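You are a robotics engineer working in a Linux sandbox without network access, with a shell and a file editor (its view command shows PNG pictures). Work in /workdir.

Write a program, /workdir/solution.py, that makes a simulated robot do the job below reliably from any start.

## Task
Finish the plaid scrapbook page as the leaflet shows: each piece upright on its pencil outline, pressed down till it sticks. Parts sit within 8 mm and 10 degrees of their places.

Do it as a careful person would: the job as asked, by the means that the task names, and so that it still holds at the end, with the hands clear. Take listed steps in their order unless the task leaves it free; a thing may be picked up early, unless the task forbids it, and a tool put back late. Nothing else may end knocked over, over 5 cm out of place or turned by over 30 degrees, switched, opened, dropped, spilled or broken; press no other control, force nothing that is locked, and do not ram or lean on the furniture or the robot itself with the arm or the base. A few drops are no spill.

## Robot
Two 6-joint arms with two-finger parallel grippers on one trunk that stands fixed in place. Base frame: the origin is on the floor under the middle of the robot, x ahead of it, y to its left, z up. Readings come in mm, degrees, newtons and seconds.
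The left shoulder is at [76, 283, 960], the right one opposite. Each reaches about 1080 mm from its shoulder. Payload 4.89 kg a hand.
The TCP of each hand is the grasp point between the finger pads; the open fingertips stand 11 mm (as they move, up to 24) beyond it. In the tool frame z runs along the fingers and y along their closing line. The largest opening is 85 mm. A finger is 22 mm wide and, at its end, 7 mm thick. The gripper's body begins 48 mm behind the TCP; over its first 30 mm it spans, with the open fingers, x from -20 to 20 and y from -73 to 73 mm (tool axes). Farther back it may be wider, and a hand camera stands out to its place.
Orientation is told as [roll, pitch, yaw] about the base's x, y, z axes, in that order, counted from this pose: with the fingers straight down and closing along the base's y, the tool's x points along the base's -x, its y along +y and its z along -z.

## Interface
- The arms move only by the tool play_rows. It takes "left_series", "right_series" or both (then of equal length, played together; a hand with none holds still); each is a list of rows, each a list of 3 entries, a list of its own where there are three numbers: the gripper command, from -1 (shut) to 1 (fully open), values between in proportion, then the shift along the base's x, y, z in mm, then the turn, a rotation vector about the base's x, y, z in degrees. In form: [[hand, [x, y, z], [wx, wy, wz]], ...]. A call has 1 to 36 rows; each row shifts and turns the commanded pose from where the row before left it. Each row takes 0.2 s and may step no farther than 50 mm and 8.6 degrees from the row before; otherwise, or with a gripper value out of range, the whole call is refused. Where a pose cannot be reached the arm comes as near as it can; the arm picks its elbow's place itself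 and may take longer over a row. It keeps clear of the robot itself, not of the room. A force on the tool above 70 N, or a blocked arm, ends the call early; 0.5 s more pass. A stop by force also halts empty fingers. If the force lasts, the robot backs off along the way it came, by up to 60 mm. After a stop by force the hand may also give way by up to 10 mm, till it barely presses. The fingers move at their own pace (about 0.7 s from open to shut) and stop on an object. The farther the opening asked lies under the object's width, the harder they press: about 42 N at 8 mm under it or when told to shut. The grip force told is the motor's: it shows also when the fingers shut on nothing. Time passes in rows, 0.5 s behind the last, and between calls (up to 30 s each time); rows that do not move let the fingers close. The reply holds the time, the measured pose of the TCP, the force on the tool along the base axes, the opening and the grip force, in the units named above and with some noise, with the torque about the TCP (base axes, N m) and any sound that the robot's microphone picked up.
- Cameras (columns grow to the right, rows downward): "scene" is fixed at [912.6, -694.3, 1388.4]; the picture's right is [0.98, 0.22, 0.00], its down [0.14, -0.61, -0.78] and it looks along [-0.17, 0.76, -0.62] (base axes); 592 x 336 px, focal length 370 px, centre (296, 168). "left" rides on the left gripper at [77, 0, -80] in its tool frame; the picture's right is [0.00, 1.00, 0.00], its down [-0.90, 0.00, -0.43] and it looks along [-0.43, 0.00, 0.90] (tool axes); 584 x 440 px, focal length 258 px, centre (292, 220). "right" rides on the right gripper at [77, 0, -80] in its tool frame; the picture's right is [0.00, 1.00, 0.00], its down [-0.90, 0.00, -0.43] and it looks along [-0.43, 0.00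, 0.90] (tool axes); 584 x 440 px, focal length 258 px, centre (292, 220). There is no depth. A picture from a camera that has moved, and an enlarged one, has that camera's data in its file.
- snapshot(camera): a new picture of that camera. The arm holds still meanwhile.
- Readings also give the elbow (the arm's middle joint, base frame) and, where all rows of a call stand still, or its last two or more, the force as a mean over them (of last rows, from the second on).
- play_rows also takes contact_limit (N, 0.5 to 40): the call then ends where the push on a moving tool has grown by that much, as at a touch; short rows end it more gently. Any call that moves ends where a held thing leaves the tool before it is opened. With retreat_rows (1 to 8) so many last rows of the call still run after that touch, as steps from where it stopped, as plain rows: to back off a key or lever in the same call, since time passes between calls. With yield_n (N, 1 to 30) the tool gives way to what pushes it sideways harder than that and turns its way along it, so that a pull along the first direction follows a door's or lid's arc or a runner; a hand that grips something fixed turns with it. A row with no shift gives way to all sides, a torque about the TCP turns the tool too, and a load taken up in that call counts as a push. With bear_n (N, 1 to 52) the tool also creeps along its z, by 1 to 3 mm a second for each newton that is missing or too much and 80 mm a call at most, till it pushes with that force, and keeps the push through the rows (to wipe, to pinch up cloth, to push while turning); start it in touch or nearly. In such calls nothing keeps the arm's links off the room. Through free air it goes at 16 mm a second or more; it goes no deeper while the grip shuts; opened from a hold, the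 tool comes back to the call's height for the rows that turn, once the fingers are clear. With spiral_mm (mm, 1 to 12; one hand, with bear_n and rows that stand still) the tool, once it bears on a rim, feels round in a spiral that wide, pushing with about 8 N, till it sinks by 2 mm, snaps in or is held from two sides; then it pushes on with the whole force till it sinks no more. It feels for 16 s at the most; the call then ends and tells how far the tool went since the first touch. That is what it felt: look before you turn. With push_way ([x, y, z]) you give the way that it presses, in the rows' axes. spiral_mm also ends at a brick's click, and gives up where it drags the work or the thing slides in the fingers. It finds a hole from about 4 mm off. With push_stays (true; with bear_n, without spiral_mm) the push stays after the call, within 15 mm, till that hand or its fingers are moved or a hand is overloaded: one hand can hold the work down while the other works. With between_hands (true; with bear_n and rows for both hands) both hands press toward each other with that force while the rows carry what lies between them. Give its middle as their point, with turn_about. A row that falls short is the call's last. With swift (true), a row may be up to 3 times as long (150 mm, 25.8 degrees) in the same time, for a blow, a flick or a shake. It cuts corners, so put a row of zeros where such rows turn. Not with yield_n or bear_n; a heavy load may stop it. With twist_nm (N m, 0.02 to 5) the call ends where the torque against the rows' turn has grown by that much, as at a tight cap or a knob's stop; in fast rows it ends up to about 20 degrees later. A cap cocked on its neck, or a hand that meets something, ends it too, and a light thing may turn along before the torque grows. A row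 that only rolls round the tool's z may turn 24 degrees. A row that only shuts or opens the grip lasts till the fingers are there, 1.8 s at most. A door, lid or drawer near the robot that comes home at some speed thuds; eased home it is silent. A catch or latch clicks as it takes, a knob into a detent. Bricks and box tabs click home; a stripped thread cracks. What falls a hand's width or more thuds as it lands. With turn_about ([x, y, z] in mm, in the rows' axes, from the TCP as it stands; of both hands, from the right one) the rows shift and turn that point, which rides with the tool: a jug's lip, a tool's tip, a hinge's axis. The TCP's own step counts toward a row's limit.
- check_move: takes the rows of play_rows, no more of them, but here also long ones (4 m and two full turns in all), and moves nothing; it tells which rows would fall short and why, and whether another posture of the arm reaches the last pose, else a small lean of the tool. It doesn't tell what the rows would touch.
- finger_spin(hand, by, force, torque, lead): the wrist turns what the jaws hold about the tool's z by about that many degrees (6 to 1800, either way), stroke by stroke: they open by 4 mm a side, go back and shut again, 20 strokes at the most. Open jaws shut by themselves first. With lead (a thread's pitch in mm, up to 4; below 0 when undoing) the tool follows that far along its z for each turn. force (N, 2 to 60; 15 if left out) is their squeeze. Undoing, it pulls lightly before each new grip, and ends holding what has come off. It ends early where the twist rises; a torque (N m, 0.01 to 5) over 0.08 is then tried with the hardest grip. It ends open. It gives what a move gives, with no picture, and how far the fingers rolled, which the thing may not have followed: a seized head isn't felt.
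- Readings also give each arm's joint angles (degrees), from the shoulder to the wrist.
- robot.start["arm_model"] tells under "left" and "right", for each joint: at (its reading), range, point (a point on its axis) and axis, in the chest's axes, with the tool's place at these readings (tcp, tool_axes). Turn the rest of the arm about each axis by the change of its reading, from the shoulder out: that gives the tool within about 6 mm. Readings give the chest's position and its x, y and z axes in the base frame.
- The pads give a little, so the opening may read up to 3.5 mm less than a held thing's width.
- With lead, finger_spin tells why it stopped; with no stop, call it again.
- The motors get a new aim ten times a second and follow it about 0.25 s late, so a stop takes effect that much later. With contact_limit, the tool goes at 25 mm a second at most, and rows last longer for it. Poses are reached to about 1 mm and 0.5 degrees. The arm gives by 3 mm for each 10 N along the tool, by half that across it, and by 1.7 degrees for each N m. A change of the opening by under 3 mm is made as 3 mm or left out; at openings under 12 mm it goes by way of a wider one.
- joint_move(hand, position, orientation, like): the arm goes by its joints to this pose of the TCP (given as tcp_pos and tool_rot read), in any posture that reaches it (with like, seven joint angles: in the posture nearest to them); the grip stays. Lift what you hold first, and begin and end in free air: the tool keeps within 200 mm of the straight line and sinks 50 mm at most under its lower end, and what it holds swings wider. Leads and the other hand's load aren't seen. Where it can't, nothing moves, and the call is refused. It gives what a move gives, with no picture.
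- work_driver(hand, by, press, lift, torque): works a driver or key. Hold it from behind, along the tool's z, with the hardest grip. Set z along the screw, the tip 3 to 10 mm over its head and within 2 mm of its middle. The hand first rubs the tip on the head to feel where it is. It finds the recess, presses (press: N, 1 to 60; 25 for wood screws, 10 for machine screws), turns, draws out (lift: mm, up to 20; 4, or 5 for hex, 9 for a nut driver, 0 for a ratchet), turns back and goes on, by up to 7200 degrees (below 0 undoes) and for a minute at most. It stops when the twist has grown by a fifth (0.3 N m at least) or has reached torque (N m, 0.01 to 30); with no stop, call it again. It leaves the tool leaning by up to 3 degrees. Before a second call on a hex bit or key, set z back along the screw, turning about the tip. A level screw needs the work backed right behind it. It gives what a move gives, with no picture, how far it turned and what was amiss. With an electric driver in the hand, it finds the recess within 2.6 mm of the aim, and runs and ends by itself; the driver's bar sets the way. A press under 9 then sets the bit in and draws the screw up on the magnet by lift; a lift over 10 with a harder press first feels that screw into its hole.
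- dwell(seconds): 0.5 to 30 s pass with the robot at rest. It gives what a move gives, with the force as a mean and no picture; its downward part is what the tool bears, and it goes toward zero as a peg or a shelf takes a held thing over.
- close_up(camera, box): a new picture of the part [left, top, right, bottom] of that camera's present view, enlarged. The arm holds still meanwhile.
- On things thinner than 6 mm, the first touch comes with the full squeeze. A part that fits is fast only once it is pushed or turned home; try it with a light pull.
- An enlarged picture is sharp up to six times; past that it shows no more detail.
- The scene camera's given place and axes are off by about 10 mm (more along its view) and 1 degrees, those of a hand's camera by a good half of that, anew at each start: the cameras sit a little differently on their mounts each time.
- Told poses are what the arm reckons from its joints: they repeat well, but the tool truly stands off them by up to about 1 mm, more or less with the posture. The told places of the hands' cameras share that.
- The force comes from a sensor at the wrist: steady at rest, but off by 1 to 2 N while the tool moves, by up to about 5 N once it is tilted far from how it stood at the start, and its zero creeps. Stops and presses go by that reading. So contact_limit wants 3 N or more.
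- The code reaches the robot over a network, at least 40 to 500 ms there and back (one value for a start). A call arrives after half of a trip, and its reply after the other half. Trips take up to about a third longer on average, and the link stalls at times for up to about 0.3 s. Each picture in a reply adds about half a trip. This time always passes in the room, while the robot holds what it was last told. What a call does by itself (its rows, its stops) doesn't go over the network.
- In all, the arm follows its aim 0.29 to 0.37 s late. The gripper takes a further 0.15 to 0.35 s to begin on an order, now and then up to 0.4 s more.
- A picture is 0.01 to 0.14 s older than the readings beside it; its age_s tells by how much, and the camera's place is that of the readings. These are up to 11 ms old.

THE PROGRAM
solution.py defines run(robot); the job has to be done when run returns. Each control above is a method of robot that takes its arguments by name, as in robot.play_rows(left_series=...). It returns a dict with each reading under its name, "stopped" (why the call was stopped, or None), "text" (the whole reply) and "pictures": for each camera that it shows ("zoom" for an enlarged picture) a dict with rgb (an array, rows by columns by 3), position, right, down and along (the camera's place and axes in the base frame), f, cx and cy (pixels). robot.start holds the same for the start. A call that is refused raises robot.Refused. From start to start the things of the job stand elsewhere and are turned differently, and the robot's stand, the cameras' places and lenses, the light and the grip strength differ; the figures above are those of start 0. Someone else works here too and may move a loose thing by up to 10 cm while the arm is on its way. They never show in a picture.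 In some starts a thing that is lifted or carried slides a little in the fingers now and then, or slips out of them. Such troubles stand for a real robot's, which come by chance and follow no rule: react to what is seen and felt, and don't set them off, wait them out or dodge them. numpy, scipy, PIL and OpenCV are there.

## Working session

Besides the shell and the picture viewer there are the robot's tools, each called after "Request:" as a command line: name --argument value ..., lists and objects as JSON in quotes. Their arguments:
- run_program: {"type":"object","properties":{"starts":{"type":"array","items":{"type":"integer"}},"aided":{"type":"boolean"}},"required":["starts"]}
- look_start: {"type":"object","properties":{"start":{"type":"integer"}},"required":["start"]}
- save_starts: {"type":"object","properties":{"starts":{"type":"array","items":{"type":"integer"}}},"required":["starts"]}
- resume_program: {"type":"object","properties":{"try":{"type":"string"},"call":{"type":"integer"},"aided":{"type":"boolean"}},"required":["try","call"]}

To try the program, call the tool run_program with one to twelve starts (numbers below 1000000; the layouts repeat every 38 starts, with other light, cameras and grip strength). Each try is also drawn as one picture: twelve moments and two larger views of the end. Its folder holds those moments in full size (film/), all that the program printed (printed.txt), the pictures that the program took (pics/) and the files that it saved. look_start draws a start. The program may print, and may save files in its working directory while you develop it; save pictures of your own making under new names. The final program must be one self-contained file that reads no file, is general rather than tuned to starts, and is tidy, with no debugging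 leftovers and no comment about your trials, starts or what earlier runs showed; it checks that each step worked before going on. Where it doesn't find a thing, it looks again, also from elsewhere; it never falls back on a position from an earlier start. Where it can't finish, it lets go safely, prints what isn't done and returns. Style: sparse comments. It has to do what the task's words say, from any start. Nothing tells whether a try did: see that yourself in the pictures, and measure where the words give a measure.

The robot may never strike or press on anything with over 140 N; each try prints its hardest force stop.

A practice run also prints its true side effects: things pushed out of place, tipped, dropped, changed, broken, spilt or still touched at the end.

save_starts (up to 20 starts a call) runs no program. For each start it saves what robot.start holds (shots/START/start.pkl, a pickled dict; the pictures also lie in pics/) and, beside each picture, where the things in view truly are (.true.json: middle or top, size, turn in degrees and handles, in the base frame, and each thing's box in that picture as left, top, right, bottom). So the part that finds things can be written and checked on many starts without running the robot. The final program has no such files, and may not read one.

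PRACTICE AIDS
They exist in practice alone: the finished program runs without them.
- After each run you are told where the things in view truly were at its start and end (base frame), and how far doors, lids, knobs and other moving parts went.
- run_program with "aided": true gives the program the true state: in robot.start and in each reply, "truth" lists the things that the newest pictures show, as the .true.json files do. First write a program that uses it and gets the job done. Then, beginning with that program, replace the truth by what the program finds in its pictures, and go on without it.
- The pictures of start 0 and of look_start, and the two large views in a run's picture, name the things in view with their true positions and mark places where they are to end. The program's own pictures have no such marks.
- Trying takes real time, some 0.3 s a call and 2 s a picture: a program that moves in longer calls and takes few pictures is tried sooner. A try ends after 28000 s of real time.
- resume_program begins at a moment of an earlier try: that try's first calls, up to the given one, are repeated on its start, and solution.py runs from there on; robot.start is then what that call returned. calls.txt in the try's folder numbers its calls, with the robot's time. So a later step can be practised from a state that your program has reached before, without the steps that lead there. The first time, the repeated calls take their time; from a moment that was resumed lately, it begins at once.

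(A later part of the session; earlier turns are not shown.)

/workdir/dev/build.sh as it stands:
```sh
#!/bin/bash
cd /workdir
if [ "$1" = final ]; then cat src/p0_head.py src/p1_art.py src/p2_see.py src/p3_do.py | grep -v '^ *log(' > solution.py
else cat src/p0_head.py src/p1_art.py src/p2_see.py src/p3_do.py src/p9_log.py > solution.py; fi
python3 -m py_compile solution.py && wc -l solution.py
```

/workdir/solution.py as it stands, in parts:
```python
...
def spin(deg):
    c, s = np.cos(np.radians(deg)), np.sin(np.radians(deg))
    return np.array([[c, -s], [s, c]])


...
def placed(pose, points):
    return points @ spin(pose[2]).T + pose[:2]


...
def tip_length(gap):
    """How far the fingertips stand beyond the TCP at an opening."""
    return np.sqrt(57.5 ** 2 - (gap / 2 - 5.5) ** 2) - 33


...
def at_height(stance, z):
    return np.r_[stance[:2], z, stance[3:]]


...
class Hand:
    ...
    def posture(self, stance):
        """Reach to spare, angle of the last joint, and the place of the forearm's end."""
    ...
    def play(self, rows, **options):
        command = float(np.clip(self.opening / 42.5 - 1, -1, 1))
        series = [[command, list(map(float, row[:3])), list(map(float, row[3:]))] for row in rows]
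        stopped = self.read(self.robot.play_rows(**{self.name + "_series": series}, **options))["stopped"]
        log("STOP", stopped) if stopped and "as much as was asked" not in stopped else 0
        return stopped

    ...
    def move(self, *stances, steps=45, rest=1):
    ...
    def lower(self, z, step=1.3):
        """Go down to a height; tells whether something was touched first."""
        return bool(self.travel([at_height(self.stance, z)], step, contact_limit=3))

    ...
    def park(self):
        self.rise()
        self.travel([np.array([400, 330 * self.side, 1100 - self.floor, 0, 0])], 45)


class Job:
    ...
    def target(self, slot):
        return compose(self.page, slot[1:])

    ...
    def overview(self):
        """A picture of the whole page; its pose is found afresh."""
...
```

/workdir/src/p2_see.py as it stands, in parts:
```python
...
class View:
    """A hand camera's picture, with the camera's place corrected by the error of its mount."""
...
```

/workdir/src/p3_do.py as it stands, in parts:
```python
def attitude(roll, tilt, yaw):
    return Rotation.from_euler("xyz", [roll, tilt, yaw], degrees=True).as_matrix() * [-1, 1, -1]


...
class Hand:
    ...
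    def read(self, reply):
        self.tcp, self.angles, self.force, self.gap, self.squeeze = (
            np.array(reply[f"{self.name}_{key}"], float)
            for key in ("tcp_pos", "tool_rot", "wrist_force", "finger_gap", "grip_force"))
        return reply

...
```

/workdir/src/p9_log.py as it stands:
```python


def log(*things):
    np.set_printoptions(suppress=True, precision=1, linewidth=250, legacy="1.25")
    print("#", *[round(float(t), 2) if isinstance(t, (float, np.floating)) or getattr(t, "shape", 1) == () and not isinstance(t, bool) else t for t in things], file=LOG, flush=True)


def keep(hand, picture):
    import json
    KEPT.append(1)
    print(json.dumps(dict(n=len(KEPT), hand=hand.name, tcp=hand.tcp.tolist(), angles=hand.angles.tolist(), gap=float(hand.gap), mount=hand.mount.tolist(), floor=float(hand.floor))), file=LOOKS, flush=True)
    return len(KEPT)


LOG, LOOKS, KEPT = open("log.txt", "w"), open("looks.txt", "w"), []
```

```bash
cd /workdir; dev/build.sh; cat >> solution.py <<'E'


def run(robot):
    """nudge every piece"""
    np.set_printoptions(suppress=True,precision=1,linewidth=200)
    job=Job(robot); h=job.right; h.floor=747.5; job.hand=h
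    job.page=np.r_[np.array([972,-110])-spin(-45)@[298,109],-45]
    def where():
        return np.array([t['centre'][:2] for t in robot.snapshot(camera="scene")['truth']],float)
    ways={'tree snapshot':(0,41,-1),'wreath snapshot':(0,41,-1),'bell':(0,-29,1),'striped ornament':(0,-33,1),'bauble':(0,-33,1),'bow':(0,11,-1),'banner':(0,13,-1),'disc':(0,-17,1),'tag':(0,-22,1)}
    order=[0,2,1,3,5,4,6,9,7,10,8,11,12,13,14,15]
    for i in order:
        slot=job.slots[i]; x,y,s=ways.get(slot[0],(0,-19,1))
        h.opening=85; job.overview(); a=where()
        t=job.target(slot); h.opening=0
        st=np.r_[placed(t,np.array([x,y-s*9.5])),60,t[2]+180,0]
        st[3]=min((st[3],st[3]+180),key=lambda w:abs(h.posture(np.r_[st[:3],w,0])[1]))
        h.move(st,rest=3); h.move(at_height(st,tip_length(0)+1.8),steps=10)
        d=spin(t[2])@[0,s]
        h.play(np.array([np.r_[d*1.75,0,0,0,0]]*4+[np.zeros(6)]*2)); f=h.force
        h.play(np.array([np.r_[-d*2,0,0,0,0]]+[np.r_[0,0,15,0,0,0]]*3+[np.zeros(6)]))
        h.move(at_height(h.stance,250))
        b=where()
        if len(a)!=len(b) or len(a)!=16: print(slot[0],len(a),len(b)); continue
        k=np.argmin(np.linalg.norm(a-t[:2],axis=1))
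        A=a-a.mean(0);B=b-b.mean(0);o=np.arange(16)!=k
        A=a-a[o].mean(0);B=b-b[o].mean(0);w=np.degrees(np.arctan2((A[o,0]*B[o,1]-A[o,1]*B[o,0]).sum(),(A[o]*B[o]).sum()))
        print(slot[0],"moved",round(float((b[k]-a[k])@d),1),"slid on page",round(float((B[k]-spin(w)@A[k])@d),1),f,flush=True)
    h.park()
E
```

```text
971 solution.py
```

Request:
resume_program --try "020_start9" --call 304 --aided true

```text
start 9: the program crashed; ended at 593 s after 9 calls; force stops 0; side effects: none; picture: runs/028_start9/film.png
truly, at the start (base frame, mm): chipboard bauble middle [566.0, 290.0, 755.0], turned -45.0 degrees; striped ornament middle [492.0, 216.0, 755.0], turned -45.0 degrees; chipboard bell middle [417.0, 141.0, 755.0], turned -45.0 degrees; chipboard bow middle [611.0, 237.0, 755.0], turned -45.0 degrees; chipboard bow middle [541.0, 166.0, 755.0], turned -45.0 degrees; chipboard bow middle [470.0, 95.0, 755.0], turned -45.0 degrees; matted snapshot middle [474.0, 339.0, 755.0], turned -45.0 degrees; matted snapshot middle [371.0, 237.0, 755.0], turned -45.0 degrees; title banner middle [972.0, -110.0, 755.0], turned -45.0 degrees; letter j tile middle [933.0, -198.0, 755.0], turned -45.0 degrees; letter u tile middle [841.0, -106.0, 755.0], turned -45.0 degrees; letter l tile middle [979.0, -244.0, 755.0], turned -45.0 degrees; letter y tile middle [887.0, -152.0, 755.0], turned -45.0 degrees; date tag middle [788.0, -202.0, 755.0], turned -45.0 degrees; snowflake disc middle [856.0, -269.0, 755.0], turned -45.0 degrees; snowflake disc middle [904.0, -317.0, 755.0], turned -45.0 degrees
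truly, at the end (base frame, mm): chipboard bauble middle [709.0, 14.0, 750.0], turned -45.0 degrees; striped ornament middle [699.0, -67.0, 750.0], turned -45.0 degrees; chipboard bell middle [775.0, -59.0, 750.0], turned -45.0 degrees; chipboard bow middle [745.0, 50.0, 751.0], turned -44.0 degrees; chipboard bow middle [735.0, -29.0, 750.0], turned -45.0 degrees; chipboard bow middle [808.0, -25.0, 751.0], turned -46.0 degrees; matted snapshot middle [669.0, 166.0, 750.0], turned -40.0 degrees; matted snapshot middle [713.0, 111.0, 750.0], turned -49.0 degrees; title banner middle [638.0, 83.0, 750.0], turned -45.0 degrees; letter j tile middle [567.0, 89.0, 751.0], turned -44.0 degrees; letter u tile middle [594.0, 63.0, 750.0], turned -45.0 degrees; letter l tile middle [618.0, 37.0, 750.0], turned -46.0 degrees; letter y tile middle [646.0, 11.0, 750.0], turned -44.0 degrees; date tag middle [550.0, 10.0, 750.0], turned -42.0 degrees; snowflake disc middle [615.0, -66.0, 750.0], turned -45.0 degrees; snowflake disc middle [689.0, -141.0, 751.0], turned -45.0 degrees
Traceback (most recent call last):
  File "solution.py", line 993, in run
    h.move(at_height(h.stance,250))
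    ~~~~~~^^^^^^^^^^^^^^^^^^^^^^^^^
  File "solution.py", line 598, in move
    raise Trouble(f"the {self.name} hand didn't get where it was sent")
<run_path>.Trouble: the right hand didn't get where it was sent
```

```bash
cd /workdir; sed -i 's/h.move(at_height(h.stance,250))/h.opening=85; job.overview()/; s/d\*1.75,0,0,0,0\]\]\*4/d*2,0,0,0,0]]*5/; s/^        h.opening=85; job.overview(); a=where()/        a=where()/; s/^    for i in order:/    job.overview()\n    for i in order:/' solution.py; tail -22 solution.py
```

```text
        return np.array([t['centre'][:2] for t in robot.snapshot(camera="scene")['truth']],float)
    ways={'tree snapshot':(0,41,-1),'wreath snapshot':(0,41,-1),'bell':(0,-29,1),'striped ornament':(0,-33,1),'bauble':(0,-33,1),'bow':(0,11,-1),'banner':(0,13,-1),'disc':(0,-17,1),'tag':(0,-22,1)}
    order=[0,2,1,3,5,4,6,9,7,10,8,11,12,13,14,15]
    job.overview()
    for i in order:
        slot=job.slots[i]; x,y,s=ways.get(slot[0],(0,-19,1))
        a=where()
        t=job.target(slot); h.opening=0
        st=np.r_[placed(t,np.array([x,y-s*9.5])),60,t[2]+180,0]
        st[3]=min((st[3],st[3]+180),key=lambda w:abs(h.posture(np.r_[st[:3],w,0])[1]))
        h.move(st,rest=3); h.move(at_height(st,tip_length(0)+1.8),steps=10)
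        d=spin(t[2])@[0,s]
        h.play(np.array([np.r_[d*2,0,0,0,0]]*5+[np.zeros(6)]*2)); f=h.force
        h.play(np.array([np.r_[-d*2,0,0,0,0]]+[np.r_[0,0,15,0,0,0]]*3+[np.zeros(6)]))
        h.opening=85; job.overview()
        b=where()
        if len(a)!=len(b) or len(a)!=16: print(slot[0],len(a),len(b)); continue
        k=np.argmin(np.linalg.norm(a-t[:2],axis=1))
        A=a-a.mean(0);B=b-b.mean(0);o=np.arange(16)!=k
        A=a-a[o].mean(0);B=b-b[o].mean(0);w=np.degrees(np.arctan2((A[o,0]*B[o,1]-A[o,1]*B[o,0]).sum(),(A[o]*B[o]).sum()))
        print(slot[0],"moved",round(float((b[k]-a[k])@d),1),"slid on page",round(float((B[k]-spin(w)@A[k])@d),1),f,flush=True)
    h.park()
```

Request:
resume_program --try "020_start9" --call 304 --aided true

```text
start 9: the program crashed; ended at 614 s after 22 calls; force stops 0; side effects: lay green snap is still touched; picture: runs/029_start9/film.png
truly, at the start (base frame, mm): chipboard bauble middle [566.0, 290.0, 755.0], turned -45.0 degrees; striped ornament middle [492.0, 216.0, 755.0], turned -45.0 degrees; chipboard bell middle [417.0, 141.0, 755.0], turned -45.0 degrees; chipboard bow middle [611.0, 237.0, 755.0], turned -45.0 degrees; chipboard bow middle [541.0, 166.0, 755.0], turned -45.0 degrees; chipboard bow middle [470.0, 95.0, 755.0], turned -45.0 degrees; matted snapshot middle [474.0, 339.0, 755.0], turned -45.0 degrees; matted snapshot middle [371.0, 237.0, 755.0], turned -45.0 degrees; title banner middle [972.0, -110.0, 755.0], turned -45.0 degrees; letter j tile middle [933.0, -198.0, 755.0], turned -45.0 degrees; letter u tile middle [841.0, -106.0, 755.0], turned -45.0 degrees; letter l tile middle [979.0, -244.0, 755.0], turned -45.0 degrees; letter y tile middle [887.0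, -152.0, 755.0], turned -45.0 degrees; date tag middle [788.0, -202.0, 755.0], turned -45.0 degrees; snowflake disc middle [856.0, -269.0, 755.0], turned -45.0 degrees; snowflake disc middle [904.0, -317.0, 755.0], turned -45.0 degrees
truly, at the end (base frame, mm): chipboard bauble middle [708.0, 12.0, 750.0], turned -44.0 degrees; striped ornament middle [700.0, -69.0, 750.0], turned -45.0 degrees; chipboard bell middle [775.0, -60.0, 750.0], turned -44.0 degrees; chipboard bow middle [744.0, 49.0, 750.0], turned -44.0 degrees; chipboard bow middle [735.0, -31.0, 750.0], turned -45.0 degrees; chipboard bow middle [808.0, -26.0, 750.0], turned -45.0 degrees; matted snapshot middle [667.0, 164.0, 750.0], turned -39.0 degrees; matted snapshot middle [712.0, 109.0, 750.0], turned -48.0 degrees; title banner middle [637.0, 80.0, 750.0], turned -44.0 degrees; letter j tile middle [566.0, 86.0, 750.0], turned -44.0 degrees; letter u tile middle [593.0, 60.0, 750.0], turned -44.0 degrees; letter l tile middle [618.0, 34.0, 750.0], turned -45.0 degrees; letter y tile middle [646.0, 9.0, 750.0], turned -43.0 degrees; date tag middle [550.0, 6.0, 750.0], turned -41.0 degrees; snowflake disc middle [615.0, -69.0, 750.0], turned -44.0 degrees; snowflake disc middle [690.0, -143.0, 750.0], turned -44.0 degrees
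tree snapshot moved 5.0 slid on page -0.6 [2.1 2.9 6.5]
bell moved 1.4 slid on page -0.0 [-0.4 -0.4  0.5]
Traceback (most recent call last):
  File "solution.py", line 990, in run
    h.move(st,rest=3); h.move(at_height(st,tip_length(0)+1.8),steps=10)
                       ~~~~~~^^^^^^^^^^^^^^^^^^^^^^^^^^^^^^^^^^^^^^^^^^
  File "solution.py", line 598, in move
    raise Trouble(f"the {self.name} hand didn't get where it was sent")
<run_path>.Trouble: the right hand didn't get where it was sent
```

```bash
cd /workdir; dev/build.sh; cat >> solution.py <<'E'


def run(robot):
    """nudge every piece"""
    np.set_printoptions(suppress=True,precision=1,linewidth=200)
    job=Job(robot); h=job.right; h.floor=747.5; job.hand=h
    job.page=np.r_[np.array([972,-110])-spin(-45)@[298,109],-45]
    def where():
        h.move(np.array([520,-150,250,-45,0.]))
        T=robot.snapshot(camera="scene")['truth']
        return np.array([t['centre'][:2] for t in T],float),[t['yaw'] for t in T]
    ways={'tree snapshot':(0,41,-1),'wreath snapshot':(0,41,-1),'bell':(0,-29,1),'striped ornament':(0,-33,1),'bauble':(0,-33,1),'bow':(0,11,-1),'banner':(0,13,-1),'disc':(0,-17,1),'tag':(0,-22,1)}
    order=[0,2,1,3,5,4,6,9,7,10,8,11,12,13,14,15]
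    b,yaws=where()
    for i in order:
        slot=job.slots[i]; x,y,s=ways.get(slot[0],(0,-19,1))
        a=b
        k=np.argmin(np.linalg.norm(a-job.target(slot)[:2],axis=1))
        t=np.r_[a[k],yaws[k]]; h.opening=0
        st=np.r_[placed(t,np.array([x,y-s*9.5])),60,t[2]+180,0]
        st[3]=min((st[3],st[3]+180),key=lambda w:abs(h.posture(np.r_[st[:3],w,0])[1]))
        h.move(st,rest=3); h.move(at_height(st,tip_length(0)+9),steps=10); touched=h.lower(tip_length(0)+1.5,2)
        d=spin(t[2])@[0,s]
        h.play(np.array([np.r_[d*2,0,0,0,0]]*4+[np.zeros(6)]*2)); f=h.force
        h.play(np.array([np.r_[-d*2,0,0,0,0]]+[np.r_[0,0,15,0,0,0]]*3+[np.zeros(6)]))
        b,yaws=where()
        if len(a)!=len(b) or len(a)!=16: print(slot[0],len(a),len(b)); continue
        o=np.arange(16)!=k
        A=a-a[o].mean(0);B=b-b[o].mean(0);w=np.degrees(np.arctan2((A[o,0]*B[o,1]-A[o,1]*B[o,0]).sum(),(A[o]*B[o]).sum()))
        print(slot[0],touched,"moved",round(float((b[k]-a[k])@d),1),"slid on page",round(float((B[k]-spin(w)@A[k])@d),1),f,flush=True)
    h.park()
E
```

```text
971 solution.py
```

Request:
resume_program --try "020_start9" --call 304 --aided true

```text
start 9: the program ran to its end; ended at 777 s after 115 calls; force stops 0; side effects: none; picture: runs/030_start9/film.png
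truly, at the start (base frame, mm): chipboard bauble middle [566.0, 290.0, 755.0], turned -45.0 degrees; striped ornament middle [492.0, 216.0, 755.0], turned -45.0 degrees; chipboard bell middle [417.0, 141.0, 755.0], turned -45.0 degrees; chipboard bow middle [611.0, 237.0, 755.0], turned -45.0 degrees; chipboard bow middle [541.0, 166.0, 755.0], turned -45.0 degrees; chipboard bow middle [470.0, 95.0, 755.0], turned -45.0 degrees; matted snapshot middle [474.0, 339.0, 755.0], turned -45.0 degrees; matted snapshot middle [371.0, 237.0, 755.0], turned -45.0 degrees; title banner middle [972.0, -110.0, 755.0], turned -45.0 degrees; letter j tile middle [933.0, -198.0, 755.0], turned -45.0 degrees; letter u tile middle [841.0, -106.0, 755.0], turned -45.0 degrees; letter l tile middle [979.0, -244.0, 755.0], turned -45.0 degrees; letter y tile middle [887.0, -152.0, 755.0], turned -45.0 degrees; date tag middle [788.0, -202.0, 755.0], turned -45.0 degrees; snowflake disc middle [856.0, -269.0, 755.0], turned -45.0 degrees; snowflake disc middle [904.0, -317.0, 755.0], turned -45.0 degrees
truly, at the end (base frame, mm): chipboard bauble middle [721.0, 23.0, 750.0], turned -45.0 degrees; striped ornament middle [711.0, -57.0, 750.0], turned -46.0 degrees; chipboard bell middle [786.0, -50.0, 750.0], turned -45.0 degrees; chipboard bow middle [758.0, 59.0, 751.0], turned -45.0 degrees; chipboard bow middle [747.0, -20.0, 750.0], turned -46.0 degrees; chipboard bow middle [820.0, -16.0, 751.0], turned -46.0 degrees; matted snapshot middle [682.0, 175.0, 750.0], turned -40.0 degrees; matted snapshot middle [726.0, 120.0, 750.0], turned -49.0 degrees; title banner middle [650.0, 93.0, 750.0], turned -45.0 degrees; letter j tile middle [580.0, 99.0, 751.0], turned -45.0 degrees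; letter u tile middle [607.0, 73.0, 750.0], turned -45.0 degrees; letter l tile middle [631.0, 47.0, 750.0], turned -46.0 degrees; letter y tile middle [659.0, 21.0, 750.0], turned -44.0 degrees; date tag middle [562.0, 20.0, 750.0], turned -42.0 degrees; snowflake disc middle [626.0, -56.0, 750.0], turned -45.0 degrees; snowflake disc middle [700.0, -132.0, 751.0], turned -45.0 degrees
tree snapshot False moved 4.2 slid on page -0.4 [0.4 1.1 0.8]
bell False moved 5.7 slid on page 0.4 [-0.4 -0.4  0.8]
wreath snapshot False moved 4.2 slid on page -0.1 [1.1 0.9 0.8]
striped ornament False moved 3.5 slid on page 0.4 [-0.2 -1.   0.2]
bow False moved 4.2 slid on page -0.0 [0.4 0.5 0.3]
bauble False moved 4.2 slid on page 0.1 [-0.9 -1.   0.5]
bow False moved 5.0 slid on page -0.3 [0.2 1.  0.2]
letter Y False moved 5.0 slid on page 0.5 [-1.1 -0.5  0.9]
bow False moved 4.2 slid on page 0.0 [0.6 0.8 0.1]
letter L False moved 4.2 slid on page -0.5 [-1.  -0.9  0.7]
banner False moved 4.2 slid on page 1.1 [0.7 1.  1. ]
letter U False moved 3.5 slid on page -0.3 [-0.8 -0.5  0.4]
letter J False moved 4.2 slid on page -0.3 [-0.7 -0.4  0.3]
disc False moved 4.2 slid on page 0.2 [-0.3 -1.2  0.4]
disc False moved 4.2 slid on page -0.2 [-0.7 -0.8  0.7]
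tag False moved 4.2 slid on page -0.2 [-0.7 -0.5  0.8]
```

```bash
cd /workdir; for d in runs/015_* runs/017_* runs/019_* runs/020_*; do n=$(grep -c -i -E 'slipped|left the tool|TROUBLE' $d/log.txt $d/printed.txt 2>/dev/null | tr '\n' ' '); echo $n; done; for d in 020_start17 020_start19; do grep -B6 -A12 TROUBLE runs/$d/log.txt | cut -c1-330; echo; done; grep -h -B3 -A8 -i 'left the tool\|slipped' runs/015_*/printed.txt | cut -c1-250 | head -70
```

```text
runs/015_start100/printed.txt:0
runs/015_start38/printed.txt:0
runs/015_start39/printed.txt:0
runs/015_start40/printed.txt:0
runs/015_start43/printed.txt:0
runs/015_start45/printed.txt:0
runs/015_start49/printed.txt:0
runs/015_start54/printed.txt:0
runs/017_start0/log.txt:0 runs/017_start0/printed.txt:0
runs/017_start1/log.txt:0 runs/017_start1/printed.txt:0
runs/019_start1/log.txt:1 runs/019_start1/printed.txt:0
runs/019_start11/log.txt:0 runs/019_start11/printed.txt:0
runs/019_start16/log.txt:0 runs/019_start16/printed.txt:0
runs/019_start2/log.txt:0 runs/019_start2/printed.txt:0
runs/019_start3/log.txt:1 runs/019_start3/printed.txt:0
runs/019_start5/log.txt:0 runs/019_start5/printed.txt:0
runs/019_start7/log.txt:5 runs/019_start7/printed.txt:1
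runs/019_start8/log.txt:16 runs/019_start8/printed.txt:2
runs/020_start10/log.txt:0 runs/020_start10/printed.txt:0
runs/020_start12/log.txt:0 runs/020_start12/printed.txt:0
runs/020_start13/log.txt:0 runs/020_start13/printed.txt:0
runs/020_start14/log.txt:0 runs/020_start14/printed.txt:0
runs/020_start17/log.txt:7 runs/020_start17/printed.txt:1
runs/020_start18/log.txt:0 runs/020_start18/printed.txt:0
runs/020_start19/log.txt:2 runs/020_start19/printed.txt:1
runs/020_start20/log.txt:0 runs/020_start20/printed.txt:0
runs/020_start24/log.txt:0 runs/020_start24/printed.txt:0
runs/020_start27/log.txt:0 runs/020_start27/printed.txt:0
runs/020_start6/log.txt:0 runs/020_start6/printed.txt:0
runs/020_start9/log.txt:0 runs/020_start9/printed.txt:0
# lying 0.95 [-0.3  0.8  0.3] 4.29
# press [-8.7  3.3 26. ] 4.62
# look 36
# bow left (0, 3, 0, 38) 0 0 seen 0.96 [-201.8   -2.1   -0.2] 12.38
# grip 37.6 19.6 depth 3.79 [-0.2 -0.1  0.3]
# STOP stopped in row 9 (left hand): the held thing left the tool; the commanded pose is now the measured one
# TROUBLE bow it slipped out of the fingers
# look 37
# look 38
# look 39
# survey letter J 0.92 [334  19   0]; disc 0.89 [328 -87   0]; letter U 0.88 [203  19   0]; bow 0.88 [-168    4    0]; disc 0.88 [397 -87   0]; bow 0.88 [-201 -101    0]; letter L 0.88 [399  19   0]; letter Y 0.84 [268  19   0]; tag 0.77 [233 -86   0]; banner 0.73 [298 110   0]
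# look 40
# bow left (0, 0, 90, 21) 180 0 seen 0.96 [-201.  -100.7   -0. ] 8.92
# grip 22.0 24.9 depth 3.68 [-0.7  0.4  0.3]
# look 41
# page 0.96 [ 1.  0. -0.]
# held 0.87 [-2.   0.3 -0.6]
# down 6.3 [ 0.   0.  -0.4] True
# look 42
# page 0.96 [0.  0.2 0. ]
# lying 0.93 [ 1.6 -0.1  0.9] 5.08
# press [-8.3  3.3 25. ] 4.62
# look 43
# bow left (0, 3, 0, 38) 0 0 seen 0.96 [-167.4    3.9    1.4] 5.16
# TROUBLE bow a finger met something
# look 44
# look 45
# look 46
# survey letter J 0.91 [334  19   0]; disc 0.89 [328 -87   0]; bow 0.89 [-168    4    0]; letter U 0.88 [203  19   0]; disc 0.88 [397 -87   0]; letter L 0.86 [399  19   0]; letter Y 0.85 [268  19   0]; tag 0.76 [233 -87   0]; banner 0.73 [298 110   0]
# look 47
# bow left (0, 3, 0, 38) 180 0 seen 0.97 [-166.4    5.1   -1.6] 4.76
# TROUBLE bow a finger met something
# look 48
# look 49
# look 50
# survey letter J 0.91 [333  18   0]; disc 0.89 [328 -87   0]; bow 0.89 [-169    4    0]; disc 0.88 [396 -87   0]; letter U 0.87 [203  19   0]; letter L 0.87 [398  19   0]; letter Y 0.86 [268  19   0]; tag 0.75 [232 -87   0]; banner 0.73 [298 109   0]
# look 51
# bow right (0, 3, 0, 38) 0 0 seen 0.96 [-167.3    3.4    1. ] 6.24
# TROUBLE bow a finger met something
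# look 52
# look 53
# look 54
# survey letter J 0.91 [333  20   0]; disc 0.89 [328 -85   0]; bow 0.89 [-169    4    1]; disc 0.88 [397 -85   0]; letter U 0.86 [203  20   1]; letter L 0.86 [399  20   0]; letter Y 0.85 [268  20  -1]; tag 0.76 [233 -85   0]; banner 0.72 [298 111   0]
# look 55
# bow left (0, 3, 0, 38) 0 0 seen 0.96 [-166.8    3.5    1.3] 6.09
# TROUBLE bow a finger met something
# look 56
# look 57
# look 58
# survey letter J 0.91 [333  19   0]; disc 0.89 [328 -87   0]; bow 0.89 [-169    4    0]; disc 0.88 [396 -87   0]; letter U 0.87 [202  20   0]; letter L 0.87 [398  19   0]; letter Y 0.84 [268  19  -1]; tag 0.77 [232 -86   0]; banner 0.73 [298 110   0]
# look 59
# bow right (0, 0, 90, 21) 180 0 seen 0.96 [-170.8    4.2   -0.5] 10.12
# grip 15.9 0.1 depth 3.96 [ 0.2 -0.8  0.6]
# grip 22.0 25.1 depth 3.9 [ 0.2 -1.3  0.5]
# look 60
# page 0.95 [ 0.3 -0.1 -0.2]
# held 0.85 [3.5 1.3 0.4]
# down 6.97 [ 0.3 -1.2  0.5] True
--
# held 0.97 [-0.7  0.4  0.5]
# down 1.93 [ 0.2 -1.   1.1] False
# look 67
# page 0.96 [0.2 0.2 0. ]
# lying 0.97 [ 0.2 -0.4 -0. ] 5.46
# press [-5.5 -4.9 24.6] 4.43
# TROUBLE letter J the hand didn't get over it
# look 68
# look 69
# look 70
# survey letter J 0.92 [333  19   0]; disc 0.89 [328 -86   0]; disc 0.88 [396 -86   0]; letter U 0.88 [202  19   0]; letter Y 0.84 [268  19   0]; tag 0.76 [232 -86   0]
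# look 71
# letter J right (0, 0, 90, 38) 0 25 seen 0.98 [332.7  18.2   0. ] 14.28
# grip 38.0 20.2 depth 4.34 [-0.6 -0.1  1.3]
# look 72
# page 0.96 [ 0.4 -0.5 -0. ]
# held 0.98 [-0.4  0.6  0.1]
# down 1.25 [-0.5 -0.4  2. ] False
# look 73

# lying 0.94 [0.4 0.1 0.9] 4.94
# press [-6.2 -1.6 24.4] 4.3
# look 42
# banner right (-25, 0, 90, 26) 0 25 seen 0.81 [297.1 109.7  -0. ] 10.52
# grip 26.0 27.2 depth 3.9 [ 0.1 -0.7 -1.1]
# STOP stopped in row 10 (right hand): the held thing left the tool; the commanded pose is now the measured one
# TROUBLE banner it slipped out of the fingers
# look 43
# look 44
# look 45
# survey letter J 0.84 [333  20   0]; disc 0.81 [396 -86   1]; disc 0.79 [328 -86   0]; tag 0.78 [232 -86   0]; letter L 0.76 [398  20   0]; letter Y 0.74 [267  20   0]; letter U 0.74 [202  20   0]; banner 0.67 [212  84   0]
# look 46
# banner right (0, 0, 90, 26) 180 0 seen 0.85 [213.1  86.5   0.4] 3.05
# grip 26.0 25.0 depth 3.56 [1. 0. 0.]
# look 47
# page 0.93 [ 1.3 -0.3 -0.1]
# held 0.65 [-1.5  0.3  0.1]
# down 0.79 [ 0.6 -0.4 -0.5] False
# look 48
```

```bash
cd /workdir; cat > src/p8_drop.py <<'E'


_rng = None
_line_up, _play, _look = Job.line_up, Hand.play, Hand.look
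DROP = {"armed": False, "done": set(), "p": .6}


def line_up_dropping(self, slot, plan):
    global _rng
    if _rng is None:
        _rng = np.random.default_rng(int(self.robot.start["pictures"]["scene"]["rgb"].sum()) % 100000)
    if slot not in DROP["done"]:
        DROP["done"].add(slot)
        DROP["armed"] = _rng.random() < DROP["p"]
    DROP["job"] = self
    return _line_up(self, slot, plan)


def play_dropping(self, rows, **options):
    if not DROP["armed"]:
        return _play(self, rows, **options)
    DROP["armed"] = False
    k = int(_rng.integers(3, len(rows) - 4))
    shut, wide = (float(np.clip(o / 42.5 - 1, -1, 1)) for o in (self.opening, self.gap + 6))
    series = [[shut if i < k else wide, list(map(float, r[:3])), list(map(float, r[3:]))] for i, r in enumerate(rows[:k + 2])]
    self.opening = self.gap + 6
    self.read(self.robot.play_rows(**{self.name + "_series": series + [[wide, [0, 0, 0], [0, 0, 0]]] * 2}))
    log("INJECTED", k, len(rows))
    DROP["tell"] = True
    return "dropped"


def look_telling(self):
    reply = self.robot.snapshot(camera=self.name)
    picture = reply["pictures"][self.name]
    log("look", keep(self, picture))
    if "truth" in reply:
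        import pickle
        pickle.dump(reply["truth"], open(f"truth_{len(KEPT)}.pkl", "wb")) if DROP.pop("tell", 0) else 0
    return View(picture, self.tcp, attitude(*self.angles), self.gap, self.mount, self.floor)


Job.line_up, Hand.play, Hand.look = line_up_dropping, play_dropping, look_telling
E
cat > dev/build.sh <<'E'
#!/bin/bash
cd /workdir
base="src/p0_head.py src/p1_art.py src/p2_see.py src/p3_do.py"
if [ "$1" = final ]; then cat $base | grep -v '^ *log(' > solution.py
elif [ "$1" = drop ]; then cat $base src/p9_log.py src/p8_drop.py > solution.py
else cat $base src/p9_log.py > solution.py; fi
python3 -m py_compile solution.py && wc -l solution.py
E
dev/build.sh drop
```

```text
1014 solution.py
```

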